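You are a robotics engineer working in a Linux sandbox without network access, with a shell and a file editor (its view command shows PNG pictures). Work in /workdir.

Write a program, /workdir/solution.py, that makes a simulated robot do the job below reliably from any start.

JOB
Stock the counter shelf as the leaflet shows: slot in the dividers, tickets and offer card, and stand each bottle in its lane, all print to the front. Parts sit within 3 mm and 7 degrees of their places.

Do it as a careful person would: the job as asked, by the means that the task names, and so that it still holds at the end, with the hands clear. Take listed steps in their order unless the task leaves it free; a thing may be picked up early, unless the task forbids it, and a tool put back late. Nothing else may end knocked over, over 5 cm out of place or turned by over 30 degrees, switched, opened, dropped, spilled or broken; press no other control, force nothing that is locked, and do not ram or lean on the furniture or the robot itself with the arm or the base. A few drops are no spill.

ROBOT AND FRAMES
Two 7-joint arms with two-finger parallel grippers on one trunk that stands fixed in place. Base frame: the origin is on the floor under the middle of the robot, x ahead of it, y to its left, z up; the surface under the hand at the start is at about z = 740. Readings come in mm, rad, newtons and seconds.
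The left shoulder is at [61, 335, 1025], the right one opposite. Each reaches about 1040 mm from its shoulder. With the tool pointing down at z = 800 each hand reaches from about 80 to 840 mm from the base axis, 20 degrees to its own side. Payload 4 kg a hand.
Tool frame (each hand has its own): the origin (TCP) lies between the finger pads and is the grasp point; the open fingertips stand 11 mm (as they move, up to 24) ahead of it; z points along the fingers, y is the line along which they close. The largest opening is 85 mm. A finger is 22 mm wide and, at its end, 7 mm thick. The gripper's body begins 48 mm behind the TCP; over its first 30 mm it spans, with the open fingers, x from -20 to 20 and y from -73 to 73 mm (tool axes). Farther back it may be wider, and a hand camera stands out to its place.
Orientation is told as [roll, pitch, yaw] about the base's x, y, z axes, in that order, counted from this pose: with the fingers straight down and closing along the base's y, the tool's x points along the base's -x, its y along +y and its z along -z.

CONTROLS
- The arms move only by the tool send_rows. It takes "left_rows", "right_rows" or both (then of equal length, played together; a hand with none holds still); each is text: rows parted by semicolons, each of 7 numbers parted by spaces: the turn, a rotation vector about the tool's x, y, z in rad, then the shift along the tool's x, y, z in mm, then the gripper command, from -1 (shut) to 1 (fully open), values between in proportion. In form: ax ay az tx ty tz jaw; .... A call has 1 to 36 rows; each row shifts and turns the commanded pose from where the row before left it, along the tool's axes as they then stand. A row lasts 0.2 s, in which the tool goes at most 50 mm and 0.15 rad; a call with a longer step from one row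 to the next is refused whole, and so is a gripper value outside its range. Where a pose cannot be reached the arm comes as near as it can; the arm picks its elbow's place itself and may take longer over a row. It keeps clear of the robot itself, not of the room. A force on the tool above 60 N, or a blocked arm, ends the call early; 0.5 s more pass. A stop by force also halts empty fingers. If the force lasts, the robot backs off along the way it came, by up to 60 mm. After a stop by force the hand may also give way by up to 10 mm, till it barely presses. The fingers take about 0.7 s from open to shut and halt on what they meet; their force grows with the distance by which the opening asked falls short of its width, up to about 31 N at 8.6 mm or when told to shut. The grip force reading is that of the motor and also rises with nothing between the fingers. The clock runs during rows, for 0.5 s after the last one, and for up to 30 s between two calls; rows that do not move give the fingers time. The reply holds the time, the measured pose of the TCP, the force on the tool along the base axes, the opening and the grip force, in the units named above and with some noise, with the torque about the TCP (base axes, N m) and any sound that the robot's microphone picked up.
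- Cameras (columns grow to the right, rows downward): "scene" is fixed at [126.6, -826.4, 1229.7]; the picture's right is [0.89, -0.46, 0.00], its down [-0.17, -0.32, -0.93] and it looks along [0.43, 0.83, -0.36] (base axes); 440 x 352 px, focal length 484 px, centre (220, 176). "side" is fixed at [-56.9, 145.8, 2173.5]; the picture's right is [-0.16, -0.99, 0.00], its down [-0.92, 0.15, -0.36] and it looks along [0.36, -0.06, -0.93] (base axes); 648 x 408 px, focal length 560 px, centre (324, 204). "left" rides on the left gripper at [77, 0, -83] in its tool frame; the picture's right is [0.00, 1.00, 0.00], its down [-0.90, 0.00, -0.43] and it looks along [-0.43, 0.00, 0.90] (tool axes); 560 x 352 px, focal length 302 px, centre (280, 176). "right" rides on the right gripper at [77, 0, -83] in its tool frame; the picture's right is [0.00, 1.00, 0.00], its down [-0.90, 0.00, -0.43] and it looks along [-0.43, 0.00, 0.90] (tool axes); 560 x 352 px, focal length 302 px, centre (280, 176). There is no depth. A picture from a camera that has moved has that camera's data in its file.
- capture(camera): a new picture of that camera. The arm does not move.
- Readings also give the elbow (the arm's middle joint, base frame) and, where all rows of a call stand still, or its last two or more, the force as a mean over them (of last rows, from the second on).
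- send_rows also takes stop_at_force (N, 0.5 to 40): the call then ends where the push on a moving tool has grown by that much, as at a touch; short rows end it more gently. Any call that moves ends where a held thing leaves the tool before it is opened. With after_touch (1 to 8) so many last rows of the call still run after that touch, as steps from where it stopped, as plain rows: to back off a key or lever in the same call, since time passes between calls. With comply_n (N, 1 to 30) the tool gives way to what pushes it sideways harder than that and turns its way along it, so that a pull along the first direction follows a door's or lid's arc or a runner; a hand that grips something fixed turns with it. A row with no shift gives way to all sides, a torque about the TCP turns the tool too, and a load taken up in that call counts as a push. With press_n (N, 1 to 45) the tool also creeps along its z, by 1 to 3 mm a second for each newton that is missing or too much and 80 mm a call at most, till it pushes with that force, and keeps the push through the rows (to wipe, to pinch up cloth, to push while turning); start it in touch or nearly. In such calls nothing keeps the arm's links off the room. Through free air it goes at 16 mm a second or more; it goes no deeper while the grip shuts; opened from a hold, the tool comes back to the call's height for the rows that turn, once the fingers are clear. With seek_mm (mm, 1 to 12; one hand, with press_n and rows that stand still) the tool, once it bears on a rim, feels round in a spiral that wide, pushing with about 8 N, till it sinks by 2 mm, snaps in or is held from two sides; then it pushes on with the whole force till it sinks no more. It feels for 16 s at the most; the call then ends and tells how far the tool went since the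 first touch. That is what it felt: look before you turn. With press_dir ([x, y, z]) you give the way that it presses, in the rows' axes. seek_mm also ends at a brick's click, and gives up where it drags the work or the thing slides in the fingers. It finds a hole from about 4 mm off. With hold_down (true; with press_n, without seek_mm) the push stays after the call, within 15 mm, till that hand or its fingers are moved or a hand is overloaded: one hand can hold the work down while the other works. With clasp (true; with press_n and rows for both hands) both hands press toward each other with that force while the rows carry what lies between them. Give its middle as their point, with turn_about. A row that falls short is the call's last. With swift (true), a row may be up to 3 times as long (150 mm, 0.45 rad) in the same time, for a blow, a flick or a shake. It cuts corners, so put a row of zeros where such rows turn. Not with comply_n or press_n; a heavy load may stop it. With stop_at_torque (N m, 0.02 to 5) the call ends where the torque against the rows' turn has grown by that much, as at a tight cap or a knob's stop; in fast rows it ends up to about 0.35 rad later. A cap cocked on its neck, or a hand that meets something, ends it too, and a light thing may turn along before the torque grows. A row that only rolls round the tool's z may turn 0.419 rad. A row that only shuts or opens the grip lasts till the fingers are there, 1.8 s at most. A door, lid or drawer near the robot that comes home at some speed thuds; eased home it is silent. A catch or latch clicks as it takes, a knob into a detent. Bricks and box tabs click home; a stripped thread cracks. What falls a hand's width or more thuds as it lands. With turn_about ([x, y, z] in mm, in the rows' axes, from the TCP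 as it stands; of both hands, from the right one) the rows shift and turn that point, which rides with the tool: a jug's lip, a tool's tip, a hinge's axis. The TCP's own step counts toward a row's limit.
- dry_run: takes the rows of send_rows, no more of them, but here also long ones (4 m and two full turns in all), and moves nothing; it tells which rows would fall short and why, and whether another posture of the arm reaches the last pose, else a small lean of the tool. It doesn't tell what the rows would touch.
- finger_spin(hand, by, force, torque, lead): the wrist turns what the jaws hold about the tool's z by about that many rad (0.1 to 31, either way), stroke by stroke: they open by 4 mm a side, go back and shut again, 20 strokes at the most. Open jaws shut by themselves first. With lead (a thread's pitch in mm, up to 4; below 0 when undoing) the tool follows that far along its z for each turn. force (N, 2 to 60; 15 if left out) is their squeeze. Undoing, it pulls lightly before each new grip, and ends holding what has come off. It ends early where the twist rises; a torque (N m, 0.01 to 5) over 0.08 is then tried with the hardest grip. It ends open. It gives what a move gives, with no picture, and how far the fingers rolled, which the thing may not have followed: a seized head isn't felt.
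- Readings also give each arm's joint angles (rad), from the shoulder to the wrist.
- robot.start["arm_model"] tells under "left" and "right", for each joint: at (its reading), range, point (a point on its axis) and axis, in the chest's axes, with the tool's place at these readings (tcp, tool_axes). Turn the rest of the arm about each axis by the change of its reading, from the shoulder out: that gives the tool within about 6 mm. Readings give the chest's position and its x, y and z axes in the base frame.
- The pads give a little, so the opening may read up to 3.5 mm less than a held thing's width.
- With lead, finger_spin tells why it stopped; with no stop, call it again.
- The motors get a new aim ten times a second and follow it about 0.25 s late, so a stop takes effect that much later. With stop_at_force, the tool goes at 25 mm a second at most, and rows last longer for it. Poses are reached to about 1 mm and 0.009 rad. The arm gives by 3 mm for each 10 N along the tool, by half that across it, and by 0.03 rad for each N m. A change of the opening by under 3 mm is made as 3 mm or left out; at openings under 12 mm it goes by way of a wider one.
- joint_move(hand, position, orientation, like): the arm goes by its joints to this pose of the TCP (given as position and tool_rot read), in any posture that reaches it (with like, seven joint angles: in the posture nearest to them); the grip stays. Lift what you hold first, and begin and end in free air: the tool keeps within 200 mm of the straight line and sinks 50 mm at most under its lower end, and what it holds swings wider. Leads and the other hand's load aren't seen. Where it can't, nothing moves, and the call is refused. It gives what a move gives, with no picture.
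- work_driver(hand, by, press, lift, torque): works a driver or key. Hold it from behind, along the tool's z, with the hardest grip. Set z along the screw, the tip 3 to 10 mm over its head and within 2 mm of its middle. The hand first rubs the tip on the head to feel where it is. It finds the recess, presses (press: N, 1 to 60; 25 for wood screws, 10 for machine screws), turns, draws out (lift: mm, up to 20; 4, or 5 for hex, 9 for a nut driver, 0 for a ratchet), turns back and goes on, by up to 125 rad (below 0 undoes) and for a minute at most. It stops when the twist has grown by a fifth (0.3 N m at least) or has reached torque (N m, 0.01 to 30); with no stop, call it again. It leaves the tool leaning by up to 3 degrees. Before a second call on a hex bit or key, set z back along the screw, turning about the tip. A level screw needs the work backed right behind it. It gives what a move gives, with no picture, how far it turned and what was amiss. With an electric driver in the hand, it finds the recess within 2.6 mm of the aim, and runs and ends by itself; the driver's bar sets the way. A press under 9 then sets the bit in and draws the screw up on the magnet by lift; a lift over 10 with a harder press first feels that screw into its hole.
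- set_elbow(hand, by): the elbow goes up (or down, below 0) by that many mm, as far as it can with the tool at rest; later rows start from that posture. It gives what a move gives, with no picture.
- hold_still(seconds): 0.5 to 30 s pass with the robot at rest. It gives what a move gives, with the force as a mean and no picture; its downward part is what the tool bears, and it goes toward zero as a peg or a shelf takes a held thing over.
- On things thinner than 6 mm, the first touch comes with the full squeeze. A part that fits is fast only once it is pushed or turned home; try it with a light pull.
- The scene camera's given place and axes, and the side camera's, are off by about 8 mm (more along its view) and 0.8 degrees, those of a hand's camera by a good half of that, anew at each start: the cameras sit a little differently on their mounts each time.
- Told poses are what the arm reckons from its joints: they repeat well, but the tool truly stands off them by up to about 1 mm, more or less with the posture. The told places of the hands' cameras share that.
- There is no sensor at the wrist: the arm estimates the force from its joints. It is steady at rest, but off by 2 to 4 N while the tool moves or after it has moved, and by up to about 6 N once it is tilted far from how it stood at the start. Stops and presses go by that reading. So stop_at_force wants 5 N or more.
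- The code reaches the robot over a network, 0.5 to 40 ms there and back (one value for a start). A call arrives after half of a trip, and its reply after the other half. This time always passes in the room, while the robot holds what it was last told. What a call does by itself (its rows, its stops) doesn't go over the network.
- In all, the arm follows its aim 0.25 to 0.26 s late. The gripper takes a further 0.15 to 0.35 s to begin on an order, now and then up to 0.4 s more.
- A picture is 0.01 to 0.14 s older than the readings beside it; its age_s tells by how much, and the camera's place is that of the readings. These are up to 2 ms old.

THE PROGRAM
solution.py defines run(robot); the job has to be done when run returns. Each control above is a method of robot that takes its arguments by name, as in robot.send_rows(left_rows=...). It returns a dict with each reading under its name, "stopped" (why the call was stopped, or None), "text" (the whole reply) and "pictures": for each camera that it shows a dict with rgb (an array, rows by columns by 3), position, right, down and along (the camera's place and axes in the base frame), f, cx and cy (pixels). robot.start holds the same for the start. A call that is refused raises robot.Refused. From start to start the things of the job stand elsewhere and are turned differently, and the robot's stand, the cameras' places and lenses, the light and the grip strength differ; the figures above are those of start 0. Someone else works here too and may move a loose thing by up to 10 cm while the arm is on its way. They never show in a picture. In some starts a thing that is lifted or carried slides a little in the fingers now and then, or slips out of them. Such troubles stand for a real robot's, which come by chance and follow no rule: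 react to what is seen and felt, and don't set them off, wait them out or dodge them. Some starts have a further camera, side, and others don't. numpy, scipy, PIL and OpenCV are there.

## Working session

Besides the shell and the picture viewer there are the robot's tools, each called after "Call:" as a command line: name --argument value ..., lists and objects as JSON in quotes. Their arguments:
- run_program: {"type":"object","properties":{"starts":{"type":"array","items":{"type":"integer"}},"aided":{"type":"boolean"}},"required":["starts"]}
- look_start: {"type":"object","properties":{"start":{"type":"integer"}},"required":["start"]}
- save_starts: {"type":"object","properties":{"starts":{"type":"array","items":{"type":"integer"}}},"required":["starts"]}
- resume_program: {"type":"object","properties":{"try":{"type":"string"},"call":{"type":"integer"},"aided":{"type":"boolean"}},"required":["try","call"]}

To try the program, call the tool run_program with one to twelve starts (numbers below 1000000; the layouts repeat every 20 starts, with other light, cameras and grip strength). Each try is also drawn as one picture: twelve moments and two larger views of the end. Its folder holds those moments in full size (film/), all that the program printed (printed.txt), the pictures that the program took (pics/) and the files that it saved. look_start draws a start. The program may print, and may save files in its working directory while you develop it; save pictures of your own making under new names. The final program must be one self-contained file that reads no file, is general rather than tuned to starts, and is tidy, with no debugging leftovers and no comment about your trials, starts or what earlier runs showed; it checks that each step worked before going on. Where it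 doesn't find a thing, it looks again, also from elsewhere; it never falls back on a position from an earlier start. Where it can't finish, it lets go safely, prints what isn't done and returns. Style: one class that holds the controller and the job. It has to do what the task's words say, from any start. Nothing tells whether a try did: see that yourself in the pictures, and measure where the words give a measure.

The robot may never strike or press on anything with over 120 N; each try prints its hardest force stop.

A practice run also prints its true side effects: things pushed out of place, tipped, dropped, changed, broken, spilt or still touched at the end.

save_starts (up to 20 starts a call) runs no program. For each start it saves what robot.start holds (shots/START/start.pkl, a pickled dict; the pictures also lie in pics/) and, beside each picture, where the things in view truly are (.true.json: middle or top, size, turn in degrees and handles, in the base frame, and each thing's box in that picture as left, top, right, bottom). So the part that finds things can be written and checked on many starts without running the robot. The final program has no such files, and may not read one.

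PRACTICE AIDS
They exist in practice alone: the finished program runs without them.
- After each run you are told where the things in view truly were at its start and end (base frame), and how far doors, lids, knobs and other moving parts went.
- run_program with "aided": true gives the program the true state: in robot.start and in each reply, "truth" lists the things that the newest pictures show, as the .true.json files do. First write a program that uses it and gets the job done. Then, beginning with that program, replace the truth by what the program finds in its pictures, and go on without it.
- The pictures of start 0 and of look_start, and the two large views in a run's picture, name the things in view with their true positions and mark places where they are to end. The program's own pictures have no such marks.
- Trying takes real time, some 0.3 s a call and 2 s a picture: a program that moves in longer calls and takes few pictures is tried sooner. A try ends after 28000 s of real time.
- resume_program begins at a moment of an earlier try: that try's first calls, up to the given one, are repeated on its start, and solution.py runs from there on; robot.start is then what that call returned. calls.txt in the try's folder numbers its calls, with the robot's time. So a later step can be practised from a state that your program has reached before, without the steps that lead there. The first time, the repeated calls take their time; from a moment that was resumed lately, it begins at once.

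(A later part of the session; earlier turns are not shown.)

View /workdir/tmp/m.png

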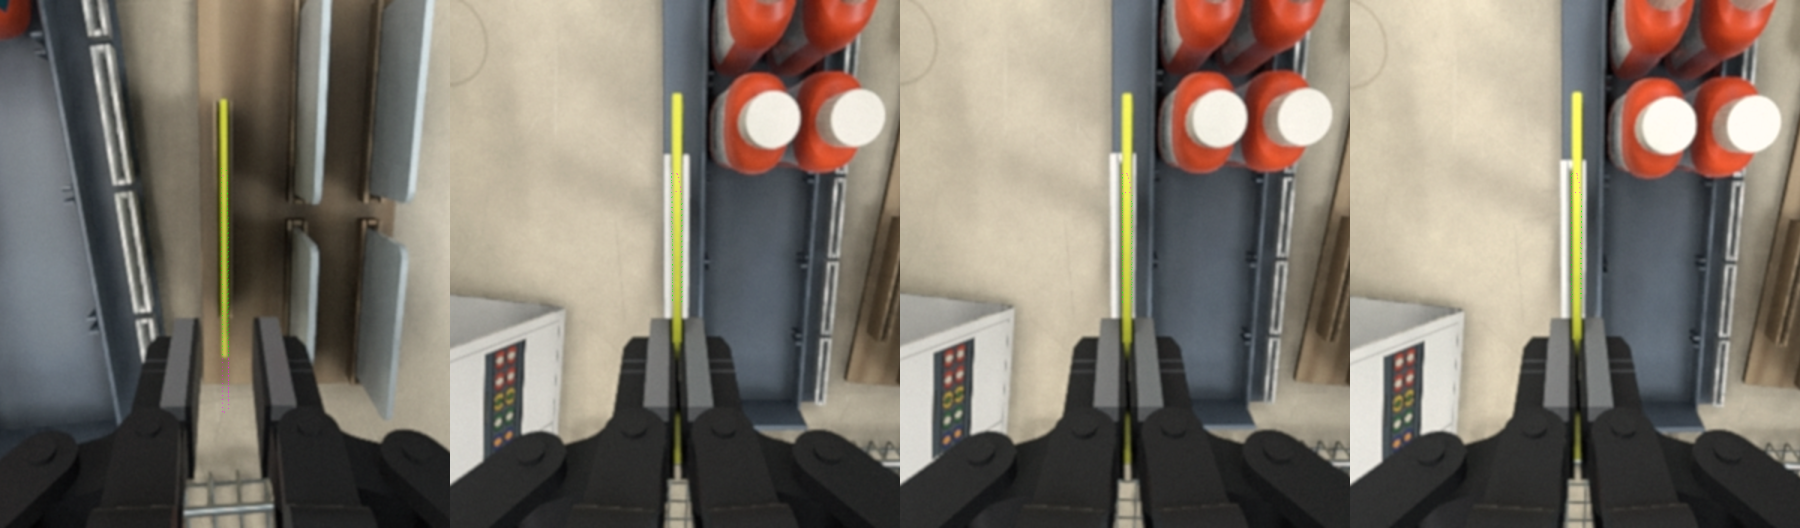

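```bash
cd /workdir && wc -l src/*.py && cat src/a_head.py && cat src/b_init.py
```

```text
  282 src/a_head.py
   19 src/b_init.py
  215 src/b_see.py
  194 src/c_move.py
  430 src/d_job.py
    3 src/x_reds.py
    7 src/x_shots.py
   74 src/z_dev.py
 1224 total
"""Stocks the counter shelf: dividers, tickets, two rows of bottles and the offer card.

Every thing is a model of coloured convex solids. It is found in the hand cameras' pictures by
its colours and measured by its edges: before it is gripped, in the hand, and in its place.
Lengths are in mm, angles in rad and poses are 4 x 4 matrices. A thing's own x points to its
back, y to its left as seen from the front, and z up; a part's origin is where it is gripped.
"""
from contextlib import suppress
from itertools import chain, islice, product
from types import SimpleNamespace as Record

import cv2
import numpy as np
from numpy.linalg import inv, norm
from scipy.ndimage import gaussian_filter1d
from scipy.optimize import linear_sum_assignment
from scipy.spatial import ConvexHull
from scipy.spatial.transform import Rotation

DEG = np.pi / 180
UP = np.array([0., 0., 1.])
TABLE = 740.
SIDES = {"left": 1, "right": -1}
DOWN = np.diag([-1., 1., -1., 1.])
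UPPER_ARM, FOREARM, WRIST = 420.8, 314.4, 309.5
CAMERA, SIGHT = np.array([77., 0., -83.]), np.array([-.429, 0., .903])

# Colours of faces that look up, in a picture balanced on the table top.
TOP, SLATE, WHITE, GREY, BLACK = (190, 180, 160), (84, 93, 105), (230, 228, 222), (150, 150, 148), (35, 35, 35)
WOOD, GROOVE, CLEAR, LABEL, LIME = (122, 100, 76), (70, 57, 42), (200, 209, 213), (195, 207, 210), (195, 200, 60)
# Body, cap and label band of each product; its ticket has the body's colour.
PRODUCTS = {"blue": ((50, 78, 142), (222, 162, 52), (55, 60, 85)),
            "green": ((54, 128, 65), WHITE, (62, 78, 45)),
            "yellow": ((200, 167, 38), (64, 134, 94), (122, 96, 55)),
            "red": ((205, 82, 52), WHITE, (58, 85, 93))}

# The leaflet's plan, from left to right, and the shelf's measures.
LANES = ("blue", "green", "yellow", "red", "red")
PITCH, ROW, FLOOR, RAIL, POST, POST_TOP = 68.2, 20.6, 8., -66.1, 66.26, 174.
# Thickness, width and height of the flat parts, and their slots (x, y) in the rack.
PLATES = {"divider": (3.15, 84.3, 56.), "ticket": (2.4, 55.5, 40.), "card": (2.2, 94.5, 78.)}
SLOTS = {"divider": ((-38.1, 139.2), (0, 139.2), (-38.1, 37.2), (0, 37.2)),
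         "ticket": ((-38.1, -65), (0, -65), (-38.1, -145.1), (0, -145.1), (38.1, -105)),
         "card": ((38.1, 88.3),)}
PINCH = 10.
# Height, half depth and half width of the bottle's body; the cap's middle and radius.
PROFILE = np.array([(0, 14.8, 26), (3, 16.4, 27.8), (25, 16.3, 27.7), (65, 15.6, 26.3), (100, 16.7, 27.3),
                    (112, 15.8, 25.9), (120, 15.3, 23.8), (124.5, 14.6, 19), (128, 12.6, 13.5)])
CAP, CAP_RADIUS = 139., 12.8
# For each kind of part: the opening before the grip and the least in it, how far its underside lies below its
# origin, how far over its place it is lined up, how deep it then goes between walls, and how early it may bear.
KINDS = {"divider": Record(gap=15, least=1, drop=46, hover=54, depth=42, slack=6),
         "ticket": Record(gap=15, least=1, drop=30, hover=48, depth=11, slack=4),
         "card": Record(gap=15, least=1, drop=68, hover=36, depth=14, slack=6),
         "bottle": Record(gap=40, least=20, drop=CAP, hover=68, depth=56, slack=9)}


def frame(place=(0, 0, 0), turn=(0, 0, 0)):
    """The pose, or stack of poses, with this place and rotation vector."""
    place, turn = np.broadcast_arrays(np.asarray(place, float), np.asarray(turn, float))
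    pose = np.zeros(place.shape[:-1] + (4, 4))
    pose[..., :3, :3] = Rotation.from_rotvec(turn.reshape(-1, 3).copy()).as_matrix().reshape(place.shape + (3,))
    pose[..., :3, 3], pose[..., 3, 3] = place, 1
    return pose


def apply(pose, points):
    return points @ np.swapaxes(pose[..., :3, :3], -1, -2) + pose[..., None, :3, 3]


def turn_of(pose):
    return Rotation.from_matrix(pose[:3, :3]).as_rotvec()


def yaw_of(pose):
    return np.arctan2(-pose[0, 1], pose[1, 1])


def unit(vectors):
    return vectors / (norm(vectors, axis=-1, keepdims=True) + 1e-9)


def raised(pose, by):
    return frame(by * UP) @ pose


def apart(one, two):
    """The distance and the angle between two poses."""
    return norm(one[:3, 3] - two[:3, 3]), norm(turn_of(inv(one) @ two))


def between(start, end, step, long_way=False):
    """Poses along a straight line, slow at both ends, that turn about the vertical and tilt on the way."""
    quaternion = Rotation.from_matrix(end[:3, :3] @ start[:3, :3].T).as_quat(canonical=True)
    spin = 2 * np.arctan2(*quaternion[2:])
    tilt = turn_of(frame(turn=-spin * UP) @ end @ inv(start))
    if long_way and abs(spin) > 1e-3:
        spin -= 2 * np.pi * np.sign(spin)
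    shift = end[:3, 3] - start[:3, 3]
    count = int(np.ceil(1.5 * max(norm(shift), 320 * np.hypot(spin, norm(tilt))) / step + 1e-6))
    progress = np.arange(1, count + 1)[:, None] / count
    progress = progress ** 2 * (3 - 2 * progress)
    poses = frame(turn=progress * spin * UP) @ frame(turn=progress * tilt) @ start
    poses[:, :3, 3] = start[:3, 3] + progress * shift
    return poses


def solid(points, colour):
    """The convex hull of the points: its planes, and its edges with the two faces beside each."""
    points = np.array(points, float)
    hull = ConvexHull(points)
    planes, face = np.unique(hull.equations.round(5), axis=0, return_inverse=True)
    face = face.ravel()
    edges = np.array([(*np.delete(corners, k), face[i], face[other]) for i, corners in enumerate(hull.simplices)
                      for k, other in enumerate(hull.neighbors[i]) if face[i] < face[other]])
    sharp = (planes[edges[:, 2], :3] * planes[edges[:, 3], :3]).sum(1) < .6
    return Record(points=points, planes=planes, edges=edges[:, :2], faces=edges[:, 2:], sharp=sharp, colour=colour,
                  triangles=points[hull.simplices], normals=hull.equations[:, :3])


def box(xs, ys, zs, colour):
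    return solid(list(product(xs, ys, zs)), colour)


def holder(x, y, heights, width, length, mouth, inner):
    """A white holder with a slot along y; the measures are half measures."""
    along, slot = (y - length, y + length), (x - 1.28, x + 1.28)
    solids = [box(slot, (y - inner, y + inner), (heights[0], heights[0] + 2), BLACK)]
    for side in (-1, 1):
        solids += [box((x + side * mouth, x + side * width), along, heights, WHITE),
                   box((x + side * 1.28, x + side * mouth), along, (heights[0], heights[1] - 1.2), GREY),
                   box(slot, (y + side * inner, y + side * length), heights, WHITE)]
    return solids


def shelf_solids():
    solids = [box((-73.8, 73.8), (-172.8, 172.8), (0, FLOOR), SLATE),
              box((-46.3, -42.65), (-169.15, 169.15), (FLOOR, 25.7), SLATE),
              box((42.65, 46.3), (-169.15, 169.15), (FLOOR, 49.7), SLATE),
              box((62.8, 69.8), (-11.8, 11.8), (FLOOR, 156.8), SLATE),
              *holder(POST, 0, (156.8, POST_TOP), 5.6, 52.4, 2.9, 48.6)]
    for lane in range(-2, 3):
        solids += holder(RAIL, lane * PITCH, (FLOOR, 18.7), 4.46, 32, 2.53, 30.1)
    for side in (-1, 1):
        solids.append(box((-46.3, 46.3), (side * 169.15, side * 172.8), (FLOOR, 49.7), SLATE))
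        for y in (np.arange(4) - 1.5) * PITCH:
            rib = y + side * 2.9, y + side * 4.5
            solids += [box((-42.65, -38.15), rib, (FLOOR, 25.9), SLATE), box((38.15, 42.65), rib, (FLOOR, 39.8), SLATE)]
    return solids


def rack_solids():
    solids = [box((-54.3, 50.2), (-191.2, 191.2), (0, FLOOR), WOOD)]
    for kind, width, length, top in (("divider", 5.2, 46.6, 20.5), ("ticket", 4.4, 32.5, 20.5), ("card", 4.4, 52.1, 31.5)):
        for x, y in SLOTS[kind]:
            along, slot = (y - length, y + length), PLATES[kind][0] / 2 + 1.4
            solids += [box((x + side * slot, x + side * width), along, (FLOOR, top), WOOD) for side in (-1, 1)]
            solids.append(box((x - slot, x + slot), along, (FLOOR, top - 1.5), GROOVE))
    return solids


def plate_solids(kind, colour):
    """A divider with its round corners, or a ticket or card with the panel printed on its front."""
    thickness, width, height = PLATES[kind]
    radius = 4 if kind == "divider" else 0
    bends = {(radius * (1 - np.cos(a)), radius * (1 - np.sin(a))) for a in (0, np.pi / 4, np.pi / 2)}
    solids = [solid([(x * thickness / 2, y * (width / 2 - dy), PINCH - height / 2 + z * (height / 2 - dz))
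                     for x, y, z in product((-1, 1), repeat=3) for dy, dz in bends], colour)]
    if kind != "divider":
        half, top, bottom, ink = (25, 3, 28, (205, 203, 198)) if kind == "ticket" else (44, 3, 22, (75, 145, 65))
        solids.append(box((-thickness / 2 - .15, 0), (-half, half), (PINCH - bottom, PINCH - top), ink))
    return solids


def bottle_solids(body, cap, band):
    """The two halves of the waisted body, the cap, the plain back label and the banded front label."""
    def rings(heights, angles, swell=0.):
        depth, width = (np.interp(heights, PROFILE[:, 0], PROFILE[:, k]) + swell for k in (1, 2))
        x, y = (np.sign(wave) * abs(wave) ** .73 for wave in (np.cos(angles), np.sin(angles)))
        return [(d * a, w * b, z - CAP) for z, d, w in zip(heights, depth, width) for a, b in zip(x, y)]

    around, label = (np.arange(24) + .5) * 15 * DEG, np.linspace(-53, 53, 9) * DEG
    return [solid(rings(PROFILE[:4, 0], around), body), solid(rings(PROFILE[3:, 0], around), body),
            solid([(CAP_RADIUS * np.cos(a), CAP_RADIUS * np.sin(a), z) for a in around for z in (-11, 11.2)], cap),
            solid(rings((24.5, 65), label, .3), WHITE), solid(rings((65, 97.9), label, .3), WHITE),
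            *(solid(rings(heights, label + np.pi, .3), colour)
              for heights, colour in (((24.5, 35.4), band), ((35.4, 80.4), LABEL), ((80.4, 97.9), band)))]


def fingertip(opening):
    """How far the fingertips stand ahead of the TCP."""
    return np.sqrt(57.15 ** 2 - (opening / 2 - 4.9) ** 2) - 32


def hand_solids(opening):
    """The gripper with its camera, in the tool's frame."""
    half, tip = opening / 2, fingertip(opening)
    solids = [box((-38, 38), (-45, 45), (-78, -WRIST), BLACK), box((40, 104), (-25, 25), (-70, -125), BLACK)]
    for side, (width, section) in product((-1, 1), (
            (11, ((half, tip), (half + 7.5, tip), (half, tip - 38), (half + 14, tip - 38))),
            (14, ((half, tip - 38), (half + 15, tip - 38), (half + 31, tip - 60), (half, tip - 60))),
            (20, ((half - 2, tip - 50), (half + 16, tip - 50), (half + 31, tip - 62), (half / 3 + 58, -80), (5, -80))))):
        solids.append(solid([(x, side * y, z) for x in (-width, width) for y, z in section], BLACK))
    return solids


def skin(solids, spacing):
    """Points all over the solids' surfaces, for collision checks."""
    points = []
    for a, b, c in np.concatenate([part.triangles for part in solids]):
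        count = int(max(norm(b - a), norm(c - a), norm(c - b)) / spacing) + 1
        i, k = np.triu_indices(count + 1)
        points.append(a + (np.outer(i, b - a) + np.outer(count - k, c - a)) / count)
    points = np.concatenate([part.points for part in solids] + points)
    return points[np.unique((points * 1.4 / spacing).round(), axis=0, return_index=True)[1]]


def vertices(thing):
    return np.concatenate([part.points for part in thing.solids])


def lying(pose):
    return pose[2, 2] < .5


def rising(pose):
    """The poses of a lying bottle as it is raised most of the way, with its middle over one spot and its base on the ground."""
    angles = np.linspace(0, 55 * DEG, 16)
    poses = frame(turn=np.outer(angles, unit(np.cross(pose[:3, 2], UP)))) @ pose
    rise = CAP / 2 * np.sin(angles) + PROFILE[1, 1] * (np.cos(angles) - 1)
    poses[:, :3, 3] = pose[:3, 3] + CAP / 2 * (poses[:, :3, 2] - pose[:3, 2]) + np.outer(rise, UP)
    return poses


def grips(kind):
    """Tool poses in a part's frame with the pads on its cap or top edge, and a cost for each."""
    turns = np.arange(0, 360, 15) if kind == "bottle" else (90, 270)
    turn, lean = np.array(list(product(turns, np.arange(-6, 7) * 11.25))).T * DEG
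    level = 8 * np.cos(lean) + 11 * abs(np.sin(lean)) - 9.5
    poses = (frame(np.outer(level, UP), np.outer(turn, UP)) @ frame(turn=np.outer(lean, (0, 1, 0))) @ DOWN
             @ frame((8 - fingertip(KINDS[kind].gap - 14)) * UP))
    return poses, lean ** 2 + (.25 * np.sin(turn) ** 2 if kind == "bottle" else 0)


def blind(poses):
    """Whether the hand's camera looks too level at these tool poses to see what lies under the hand."""
    return poses[..., 2, :3] @ SIGHT > -.72


def surface_spots(solids, count, rng):
    """Points on the open surface with their normals and colours; small patches get more than their share."""
    spots = []
    for part in solids:
        a, b, c = part.triangles.transpose(1, 0, 2)
        area = norm(np.cross(b - a, c - a), axis=1) / 2
        chosen = rng.choice(len(area), int(area.sum() / 8) + 1, p=area / area.sum())
        points = np.einsum("nk,nkd->nd", rng.dirichlet((1, 1, 1), len(chosen)), part.triangles[chosen])
        spots.append(np.c_[points, part.normals[chosen], np.tile(part.colour, (len(chosen), 1))])
    spots = np.concatenate(spots)
    for part, out in product(solids, (.1, 4)):
        spots = spots[((spots[:, :3] + out * spots[:, 3:6]) @ part.planes[:, :3].T + part.planes[:, 3]).max(1) > 0]
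    spots = spots[spots[:, 5] > -.5]
    _, group, sizes = np.unique(spots[:, 6:], axis=0, return_inverse=True, return_counts=True)
    share = sizes[group.ravel()] ** -.5
    return spots[rng.choice(len(spots), count, p=share / share.sum())]


def likeness(rgb, colour):
    """From 0 to 1: how much each pixel looks like this colour, in light or in shade."""
    total = rgb.sum(-1, keepdims=True) + 15
    tint = (np.array(colour, np.float32) + 5) / (sum(colour) + 15)
    off = (((rgb + 5) / total - tint) ** 2).sum(-1) / (.03 + .2 * norm(tint - 1 / 3)) ** 2
    return np.exp(-.5 * (off + (np.log(total[..., 0] / (.8 * sum(colour) + 15)) / .35) ** 2))


def resting(pose, shift, turn, rise=.3, tilt=.002):
    """The uncertainty, along and about its own axes, of a thing that may have slid on the table."""
    upright = abs(pose[2, :3])
    level = np.sqrt(1.0001 - upright ** 2)
    return np.r_[np.hypot(shift * level, rise * upright), np.hypot(turn * upright, tilt * level)]


class Stocker:
    """Sees, plans and moves. A RuntimeError is a setback, after which the step is tried anew."""

    def __init__(self, robot):
        self.robot, self.rng, self.table = robot, np.random.default_rng(0), TABLE
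        self.hands = [Record(name=name, side=side, base=None, load=None, jaw=1., gain=np.float32(1), mount=Record(pose=np.eye(4)),
                             shoulder=np.array(robot.start["chest position"]) + (60, 335 * side, 0))
                      for name, side in SIDES.items()]
        self.read(robot.start)
        self.active, self.things, self.skins = None, [], {}
        self.shelf = self.add("shelf", "shelf", shelf_solids())
        self.rack = self.add("rack", "rack", rack_solids())
        for kind, slots in SLOTS.items():
            for number, slot in enumerate(slots):
                part = self.add(f"{kind} {number}", kind, plate_solids(kind, LIME if kind == "card" else CLEAR))
                part.base, part.pose = self.rack, frame((*slot, FLOOR + KINDS[kind].drop))
        for number, colour in enumerate(LANES * 2):
            self.add(f"{colour} bottle {number}", "bottle", bottle_solids(*PRODUCTS[colour]), colour)
```

```bash
cd /workdir && cat src/b_see.py
```

```text
    # ---------------------------------------------------------------- models and pictures

    def add(self, name, kind, solids, colour=None):
        """A thing that is not yet found. Its pose counts from its base: a thing, a hand or None."""
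        thing = Record(name=name, kind=kind, colour=colour, solids=solids, pose=None, base=None, placed=False, proof=0.)
        self.things.append(thing)
        return thing

    def where(self, thing):
        return thing.pose if thing.base is None else self.where(thing.base) @ thing.pose

    def attach(self, thing, base):
        pose = self.where(thing)
        thing.base, thing.pose = base, pose if base is None else inv(self.where(base)) @ pose

    def found(self):
        return [thing for thing in self.things if thing.pose is not None and (thing.base is None or thing.base.pose is not None)]

    def carried(self, thing):
        return [other for other in self.things if other.base is thing]

    def look(self, hand):
        return self.make_view(hand, self.robot.capture(camera=hand.name)["pictures"][hand.name])

    def make_view(self, hand, picture):
        pose = np.eye(4)
        pose[:3, :3] = Rotation.from_matrix(np.array([picture[k] for k in ("right", "down", "along")]).T).as_matrix()
        pose[:3, 3] = picture["position"]
        view = Record(pose=pose, mount=hand.mount, f=picture["f"], centre=np.array([picture["cx"], picture["cy"]]) - .5,
                      rgb=np.asarray(picture["rgb"], np.float32) * hand.gain)
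        view.hidden = self.cover(view, hand_solids(hand.opening), hand.pose, 9)
        return view

    @staticmethod
    def pixels(view, points):
        """Where points in the camera's frame lie in its picture."""
        return points[..., :2] / np.maximum(points[..., 2:], 1) * view.f + view.centre

    def seen_from(self, view, pose):
        return inv(view.pose @ view.mount.pose) @ pose

    def cover(self, view, solids, pose, margin=1):
        """The mask of the pixels that these solids cover."""
        mask = np.zeros(view.rgb.shape[:2], np.uint8)
        for part in solids:
            points = apply(self.seen_from(view, pose), part.points)
            if points[:, 2].mean() > 20:
                cv2.fillConvexPoly(mask, cv2.convexHull(self.pixels(view, points).round().astype(np.int32)), 1)
        return cv2.dilate(mask, np.ones((margin, margin), np.uint8)) > 0

    def trace(self, view, pixels):
        """Inverse depth (0 for none) and colour of the models at bundles of pixels, shaped (n, k, 2)."""
        flat = ((pixels - view.centre) / view.f).astype(np.float32)
        rays, low, high = np.dstack([flat, np.ones_like(flat[..., 0])]), flat.min(1), flat.max(1)
        nearness, colour = np.zeros(rays.shape[:2]), np.zeros(rays.shape)
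        for thing in self.found():
            pose, up = self.seen_from(view, self.where(thing)), self.where(thing)[2, :3]
            for part in thing.solids:
                corners = apply(pose, part.points)
                corners = corners[:, :2] / np.maximum(corners[:, 2:], 1)
                near = np.flatnonzero(((high > corners.min(0)) & (low < corners.max(0))).all(1))
                planes = part.planes @ inv(pose) if len(near) else np.zeros((0, 4))
                front = planes[:, 3] > 0
                if not front.any():
                    continue
                slopes = (-planes[:, :3] / planes[:, 3:]).astype(np.float32)
                entries = rays[near] @ slopes[front].T
                entry = entries.min(2)
                i, k = np.nonzero(entry > np.maximum(nearness[near], (rays[near] @ slopes[~front].T).max(2)))
                light = .6 + .4 * np.maximum(part.planes[front, :3] @ up, 0)
                nearness[near[i], k] = entry[i, k]
                colour[near[i], k] = light[entries[i, k].argmin(1), None] * part.colour
        return nearness, colour

    def colours_at(self, view, thing, points):
        """The picture's colours at those of the thing's surface points that can be seen."""
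        points = apply(self.seen_from(view, self.where(thing)), np.array(points, float))
        pixels = self.pixels(view, points)
        keep = (abs(pixels - view.centre) < view.centre - 1).all(1)
        keep &= self.trace(view, pixels[:, None])[0][:, 0] * (points[:, 2] - 1.5) < 1
        cells = tuple(pixels[keep].round().astype(int).T[::-1])
        return view.rgb[cells][~view.hidden[cells]]

    # ---------------------------------------------------------------- finding things by colour

    def search(self, thing, views, guesses, spread):
        """Distinct poses near the guesses where the colours of the thing and its parts fit best, and their scores."""
        spots = np.float32(surface_spots(thing.solids + [solid(apply(other.pose, part.points), part.colour)
                                                         for other in self.carried(thing) for part in other.solids], 300, self.rng))
        colours, group = np.unique(spots[:, 6:], axis=0, return_inverse=True)
        maps = []
        for view in views:
            hidden = view.hidden.copy()
            for other in self.found():
                if other is not thing and other.base is not thing and other.kind in (thing.kind, "bottle"):
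                    hidden |= self.cover(view, other.solids, self.where(other))
            rgb = cv2.GaussianBlur(view.rgb, (0, 0), .8)
            layers = [np.where(hidden, -1, likeness(rgb, colour)) for colour in colours]
            maps.append(np.pad(np.float32(layers), ((0, 0), (1, 1), (1, 1)), constant_values=-1))

        def score(poses, count):
            members, total, seen = np.float32(group.ravel()[:count, None] == np.arange(len(colours))), 0, 0
            for view, layers in zip(views, maps):
                relative = np.float32(self.seen_from(view, poses))
                points = apply(relative, spots[:count, :3])
                facing = (spots[:count, 3:6] @ relative[:, :3, :3].transpose(0, 2, 1) * points).sum(2) < -.25 * points[..., 2]
                column, row = np.clip(self.pixels(view, points) + 1.5, 0, np.array(layers.shape[:0:-1]) - 1).astype(int).T
                values = layers[group.ravel()[:count], row.T, column.T]
                counts = facing & (values >= 0)
                total, seen = total + values * counts @ members, seen + counts @ members
            return (seen * np.log((.03 + total / (seen + 1e-6)) / .22)).sum(1) / count

        def distinct(poses, scores, count):
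            probes, left, kept = apply(poses, spots[:12, :3]), scores.copy(), []
            while len(kept) < count and left.max() > -np.inf:
                kept.append(left.argmax())
                left[norm(probes - probes[kept[-1]], axis=2).max(1) < 2 * spread[:3].max()] = -np.inf
            return poses[kept], scores[kept]

        scores = np.concatenate([score(guesses[k:k + 10000], 24) for k in range(0, len(guesses), 10000)])
        poses = guesses[np.argsort(-scores)[:2000]]
        poses, scores = distinct(poses, score(poses, 120), 24)
        for size in (1, 1, .7, .5, .4, .3, .2):
            steps = self.rng.normal(size=(len(poses), 24, 6)) * spread * size
            steps[:, 0] = 0
            trials = poses[:, None] @ frame(steps[..., :3], steps[..., 3:])
            scores = score(trials.reshape(-1, 4, 4), 300).reshape(len(poses), -1)
            poses, scores = distinct(trials[np.arange(len(poses)), scores.argmax(1)], scores.max(1), max(6, len(poses) * 3 // 4))
        return poses, scores

    # ---------------------------------------------------------------- measuring things by their edges

    def outline(self, view, thing, margin):
        """Points on the thing's visible edges in the camera's frame, and the edges' normals in the picture."""
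        pose = self.seen_from(view, self.where(thing))
        ends = []
        for part in thing.solids:
            one, two = (part.planes @ inv(pose)[:, 3] > 0)[part.faces.T]
            ends.append(part.points[part.edges[(one != two) | (one & two & part.sharp)]])
        ends = apply(pose, np.concatenate(ends))
        lengths = norm(np.diff(ends[..., :2] / np.maximum(ends[..., 2:], 80), axis=1)[:, 0], axis=1) * view.f
        marks = np.arange(1, lengths.sum(), max(3, lengths.sum() / 2500))
        k = np.searchsorted(lengths.cumsum(), marks)
        along = ends[k, 1] - ends[k, 0]
        points = ends[k, 1] - along * ((lengths.cumsum()[k] - marks) / lengths[k])[:, None]
        pixels = self.pixels(view, points)
        normals = unit(self.pixels(view, points + .01 * along) - pixels)[:, ::-1] * (1, -1)
        keep = (points[:, 2] > 30) & (abs(pixels - view.centre) < view.centre - margin).all(1)
        keep[keep] = ~view.hidden[tuple(pixels[keep].round().astype(int).T[::-1])]
        keep[keep] = self.trace(view, pixels[keep, None])[0][:, 0] * (points[keep, 2] - .6) < 1
        return points[keep], normals[keep]

    def match(self, view, thing, scale):
        """Slides the colour profile that is expected across each edge over the picture, up to 3 * scale pixels.

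        Returns the edge points, their normals, the shifts that fit best and their weights.
        """
        points, normals = self.outline(view, thing, 4 * scale + 2)
        if len(points) == 0:
            return points, normals, np.zeros(0), np.zeros(0)
        across = self.pixels(view, points)[:, None] + normals[:, None] * (np.arange(28) - 13.5)[:, None] * scale / 2
        rgb = cv2.GaussianBlur(view.rgb, (0, 0), .6 * scale) if scale > 1 else view.rgb
        beside = normals[:, None, ::-1] * (scale, -scale)
        seen = np.mean([cv2.remap(rgb, np.float32(across + k * beside), None, cv2.INTER_CUBIC, borderMode=cv2.BORDER_REPLICATE)
                        for k in (-1, 0, 1)], axis=0)
        nearness, expected = self.trace(view, across[:, 6:-6])
        behind = np.repeat(np.stack([seen[:, 2:6].mean(1), seen[:, -6:-2].mean(1)], 1), 8, axis=1)
        expected = np.where(nearness[..., None] > 0, expected, behind)
        telling = (abs(expected[:, 7] - expected[:, 8]).max(1) > 18) & (nearness[:, 7:9].max(1) > 0)
        wanted = gaussian_filter1d(np.diff(expected[telling], axis=1), 1.6, axis=1)
        slopes = gaussian_filter1d(np.diff(seen[telling], axis=1), .75, axis=1)
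        windows = np.lib.stride_tricks.sliding_window_view(slopes, 15, axis=1)
        focus = np.exp(-.5 * (np.arange(-7, 8) / 4.4) ** 2)
        power = np.einsum("nkc,k->n", wanted ** 2, focus)[:, None]
        contrast = np.einsum("nsck,k->ns", windows ** 2, focus)
        fits = np.einsum("nsck,nkc,k->ns", windows, wanted, focus) / np.sqrt(power * (contrast + .05 * power + 6))
        rows, best = np.arange(len(fits)), fits[:, 1:-1].argmax(1) + 1
        before, peak, after = (fits[rows, best + k] for k in (-1, 0, 1))
        shifts = (best - 6 + .5 * (before - after) / np.minimum(before - 2 * peak + after, -1e-3)) * scale / 2
        weights = np.clip((peak - .55) / .35, 0, 1) * (peak >= np.maximum(before, after))
        return points[telling], normals[telling], shifts, weights

    def fit(self, views, things, free, scales=(3, 2, 1, 1)):
        """Adjusts the free poses (of things, views or camera mounts, each with its uncertainty) to the edges.

        Returns, for each view, how many edge points are met and how many were looked for.
        """
        stiffness = np.concatenate([spread for _, spread in free]) ** -2.
        moved = np.zeros(len(stiffness))
        for scale in scales:
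            found = []
            for (number, view), thing in product(enumerate(views), things):
                points, normals, shifts, weights = self.match(view, thing, scale)
                pulls = np.c_[normals, -(normals * points[:, :2]).sum(1) / points[:, 2]] * view.f / points[:, 2:]
                slopes = np.zeros((len(points), len(free), 6))
                for k, (block, _) in enumerate(free):
                    if block is view or block is view.mount:
                        slopes[:, k] = -np.c_[pulls, np.cross(points, pulls)]
                    elif block is thing or block is thing.base:
                        back = inv(self.seen_from(view, self.where(block)))
                        turned = pulls @ back[:3, :3].T
                        slopes[:, k] = np.c_[turned, np.cross(apply(back, points), turned)]
                found.append((slopes.reshape(len(points), len(moved)), shifts, weights, np.full(len(points), number)))
            slopes, shifts, weights, numbers = map(np.concatenate, zip(*found))
            step = np.zeros(len(moved))
            for width in (3, 2, 1.5, 1, .7, .5, .5):
                trust = weights / (1 + ((slopes @ step - shifts) / (width * scale)) ** 2) / scale ** 2
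                step = np.linalg.solve(slopes.T * trust @ slopes + np.diag(stiffness),
                                       slopes.T @ (trust * shifts) - stiffness * moved)
            moved += step
            for (block, _), change in zip(free, step.reshape(-1, 6)):
                block.pose = block.pose @ frame(change[:3], change[3:])
        met = (weights > 0) & (abs(slopes @ step - shifts) < 1)
        return np.bincount(numbers, met, len(views)), np.bincount(numbers, minlength=len(views))
```

```bash
cd /workdir && cat src/c_move.py
```

```text
    # ---------------------------------------------------------------- moving

    def read(self, reply):
        for hand in self.hands:
            turn = Rotation.from_euler("xyz", reply[hand.name + "_tool_rot"]).as_rotvec()
            hand.pose = frame(reply[hand.name + "_position"], turn) @ DOWN
            hand.opening = float(np.clip(reply[hand.name + "_grip_width"], 0, 85))

    @staticmethod
    def rows(hand, poses):
        steps = inv(np.concatenate([[hand.pose], poses[:-1]])) @ poses
        return [" ".join(f"{value:.5f}" for value in (*turn_of(step), *step[:3, 3], hand.jaw)) for step in steps]

    def play(self, hand, poses, **guard):
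        """Moves the tool through the poses, one a row. Returns why it was stopped, if it was."""
        rows = self.rows(hand, np.array(poses))
        for k in range(0, len(rows), 36):
            reply = self.robot.send_rows(**{hand.name + "_rows": ";".join(rows[k:k + 36])}, **guard)
            self.read(reply)
            if hand.load and (hand.opening < KINDS[hand.load.kind].least or "left the tool" in str(reply["stopped"])):
                self.attach(hand.load, None)
                hand.load = None
                raise RuntimeError(f"the {hand.name} hand has lost its part")
            if reply["stopped"]:
                return reply["stopped"]
        return None

    def move(self, hand, poses):
        stopped = self.play(hand, [*poses, poses[-1]])
        if stopped:
            raise RuntimeError(f"the {hand.name} hand was stopped: {stopped}")
        distance, angle = apart(hand.pose, poses[-1])
        if distance > 6 or angle > .06:
            raise RuntimeError(f"the {hand.name} hand fell short by {distance:.0f} mm")

    def shift(self, hand, goal, step=20):
        self.move(hand, between(hand.pose, goal, step))

    def line_up(self, hand, goal):
        """A short straight move, corrected by the measured pose."""
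        for _ in range(3):
            distance, angle = apart(hand.pose, goal)
            if distance < .4 and angle < .004:
                return
            self.shift(hand, goal)

    def set_jaws(self, hand, opening):
        if hand.jaw != opening / 42.5 - 1:
            hand.jaw = opening / 42.5 - 1
            self.play(hand, [hand.pose])

    def reachable(self, hand, poses):
        """Asks the robot whether the arm can follow the poses."""
        chosen = np.unique(np.linspace(0, len(poses) - 1, 30).round().astype(int))
        try:
            reply = self.robot.dry_run(**{hand.name + "_rows": ";".join(self.rows(hand, poses[chosen]))})
        except self.robot.Refused:
            return False
        return "would fall short" not in reply["text"]

    # ---------------------------------------------------------------- planning

    @staticmethod
    def strain(hand, poses):
        """How near the arm, elbow up, is to a limit at each pose (1 is at it), and the angle of its last joint."""
        tool = poses[:, :3, 2]
        wrist = poses[:, :3, 3] - WRIST * tool - hand.shoulder
        reach, line = norm(wrist, axis=1), unit(wrist)
        hinge = unit(np.cross(UP, line))
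        out = unit(np.cross(line, hinge) + .25 * hand.side * hinge)
        along = (reach ** 2 + UPPER_ARM ** 2 - FOREARM ** 2) / (2 * reach)
        fore = unit(wrist - along[:, None] * line - np.sqrt(np.maximum(UPPER_ARM ** 2 - along ** 2, 0))[:, None] * out)
        x, y, z = np.einsum("ni,nik->kn", fore, poses[:, :3, :3])
        bend, twist = np.arccos(np.clip(z, -1, 1)), np.arctan2(y, x)
        roll = np.arccos(np.clip((unit(np.cross(fore, tool)) * np.cross(out, line)).sum(1), -1, 1))
        return np.max([(reach - 560) / 172, (340 - reach) / 80, (abs(twist) - 1.6) / 1.4, (bend - 1.5) / .52, (.7 - bend) / .5,
                       (roll - 1.6) / 1.1, (180 - wrist[:, 0]) / 120, 0 * reach], axis=0), twist

    def relief(self, margin, floor, without=None):
        """A height map, in cells of 2 mm, of what stands on the table, grown by the margin."""
        heights = np.full((1000, 600), self.table + floor, np.float32)
        solids = [apply(self.where(thing), part.points) for thing in self.standing() if thing is not without for part in thing.solids]
        for points in sorted(solids, key=lambda points: points[:, 2].max()):
            cells = (points[:, :2] / 2 + (0, 500)).round().astype(np.int32)
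            cv2.fillConvexPoly(heights, cv2.convexHull(cells), max(points[:, 2].max(), self.table + floor))
        return cv2.dilate(heights, cv2.getStructuringElement(cv2.MORPH_ELLIPSE, (margin | 1, margin | 1))) + margin / 2

    def standing(self):
        return [thing for thing in self.found() if all(thing is not hand.load for hand in self.hands)]

    @staticmethod
    def clear(heights, poses, points):
        points = apply(poses, points)
        column, row = np.moveaxis(np.clip(points[..., :2] / 2 + (.5, 500.5), 0, (599, 999)).astype(int), -1, 0)
        return (points[..., 2] > heights[row, column]).all()

    def body(self, opening, load=None, held=None):
        """Points on the hand, and on the load that it holds at the pose held, in the tool's frame."""
        key = round(opening)
        if key not in self.skins:
            solids = hand_solids(key)
            self.skins[key] = np.concatenate([skin(solids[:2], 22), skin(solids[2:], 9)])
        return self.skins[key] if load is None else np.concatenate([self.skins[key], apply(held, vertices(load))])

    def bulk(self, hand):
        return self.body(hand.opening, hand.load, hand.load and hand.load.pose)

    def ceiling(self):
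        """A height that is over everything, wherever on the table it may stand."""
        return max([self.table + POST_TOP] + [self.where(card)[2, 3] + PINCH for card in self.standing() if card.kind == "card"]) + 12

    def aloft(self, poses, points):
        """The poses, raised till these points are at the ceiling or over it."""
        lack = self.ceiling() - apply(poses, points)[..., 2].min(-1)
        return frame(np.maximum(lack, 0)[..., None] * UP) @ poses

    def routes(self, hand, start, goal, points):
        """Yields ways up, across and down that suit the arm, short ones first; on some the tool turns, leaning or upright, at a stop between."""
        first, last = self.aloft(np.array([start, goal]), points)
        stops = self.rng.uniform((260, -520), (600, 520), (40, 2))
        stops = sorted(stops, key=lambda stop: norm(stop - first[:2, 3]) + norm(stop - last[:2, 3]))
        ways = [[first, *(frame((*stop, pose[2, 3]), yaw_of(pose) * UP) @ DOWN if upright else frame((*(stop - pose[:2, 3]), 0)) @ pose
                          for pose in (first, last)), last] for stop, upright in product(stops, (False, True))]
        limit = max(1, self.strain(hand, np.array([start, first]))[0].max() + .05)
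        for way, long_way in product([[first, last]] + ways, (False, True)):
            across = np.concatenate([between(*leg, 40, long_way) for leg in zip(way, way[1:])])
            poses = np.concatenate([between(start, first, 30), self.aloft(across, points), between(last, goal, 30)])
            strain, twist = self.strain(hand, poses)
            if strain.max() < limit and abs(np.diff(twist)).max() < 1:
                yield poses

    def travel(self, hand, goal):
        """Takes the hand, with what it holds, to the goal. The other hand makes room first."""
        if self.active not in (None, hand.name):
            self.park(*(other for other in self.hands if other is not hand))
        self.active = hand.name
        distance, angle = apart(hand.pose, goal)
        if distance < 10 and angle < .2:
            return self.shift(hand, goal)
        for poses in islice(self.routes(hand, hand.pose, goal, self.bulk(hand)), 6):
            if self.reachable(hand, poses):
                return self.move(hand, poses)
        raise RuntimeError(f"the {hand.name} hand finds no way")

    def park(self, hand):
        self.active = None
        self.travel(hand, frame((330, 520 * hand.side, self.table + 320), 100 * DEG * hand.side * UP) @ DOWN)
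        self.active = None

    def view_from(self, hand, point, distance, heading=None, lean=0.):
        """Takes a picture of the point from this far, with the tool turned about the vertical much as asked."""
        leans = [(0, 0, 0)] + [(size * np.cos(a), size * np.sin(a), 0) for size in (.3, .6) for a in np.arange(8) * np.pi / 4]
        turns = frame(turn=np.outer(np.arange(24) * 15 * DEG, UP)) @ DOWN
        poses = (frame(turn=leans)[:, None] @ turns).reshape(-1, 4, 4)
        poses[:, :3, 3] = point - poses[:, :3, :3] @ (CAMERA + distance * SIGHT)
        poses = self.aloft(poses, self.bulk(hand))
        wanted = hand.pose[:3, 1] if heading is None else np.array([-np.sin(heading), np.cos(heading), 0])
        strain = self.strain(hand, poses)[0]
        costs = (2 * strain ** 3 + (.3 if heading is None else 1.5) * (1 - poses[:, :3, 1] @ wanted) + 9 * (strain > .85)
                 + 1.5 * abs(np.arccos(np.clip(-poses[:, 2, 2], -1, 1)) - lean) + 3 * np.maximum(poses[:, 2, :3] @ SIGHT + .8, 0))
        if hand.load is not None:
            costs += 8 * np.maximum(.75 - (poses @ hand.load.pose)[:, 2, 2], 0)
        self.travel(hand, poses[costs.argmin()])
        return self.look(hand)

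    def choices(self, part, source, goal):
        """Yields hands and grips, the easiest first, that can take the part at source and hold it at goal."""
        kind, (poses, costs) = KINDS[part.kind], grips(part.kind)
        lifts = [raised(end, kind.drop + (40 if lying(end) else self.ceiling() - end[2, 3])) for end in (source, goal)]
        stations = np.array([source, goal, *lifts])[:, None] @ poses
        ends = stations[:2]
        fits = ((abs(ends[..., 2, 1]) < .13) & ((ends[..., 2, 2] < -.8) | (ends[..., 2, 3] > self.table + 80))).all(0)
        if lying(source):
            fits &= poses[:, 2, 0] < 0  # the bottle hangs on the camera's side of the fingers
        costs = costs + .3 * blind(ends).sum(0)
        options = []
        for hand in self.hands:
            strain = self.strain(hand, stations.reshape(-1, 4, 4))[0].reshape(4, -1).max(0)
            change = .1 * (self.active not in (None, hand.name))
            options += [(costs[k] + strain[k] ** 3 + change, hand, k) for k in np.flatnonzero(fits & (strain < .92))]
        points = self.body(kind.gap)
        low, high = self.relief(2, 0, part), self.relief(8, 40, part)
        for _, hand, k in sorted(options, key=lambda option: option[0]):
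            if self.clear(low, ends[:, k], points) and self.clear(high, ends[:, k], points[points[:, 2] < -40]):
                yield hand, poses[k]

    def plan(self, part, goal):
        """A hand and a grip with which the part can be carried to the goal, or None."""
        source = self.where(part)
        for hand, grip in islice(self.choices(part, source, goal), 8):
            if any(True for _ in self.routes(hand, source @ grip, goal @ grip, self.body(KINDS[part.kind].gap, part, inv(grip)))):
                return hand, grip
        return None
```

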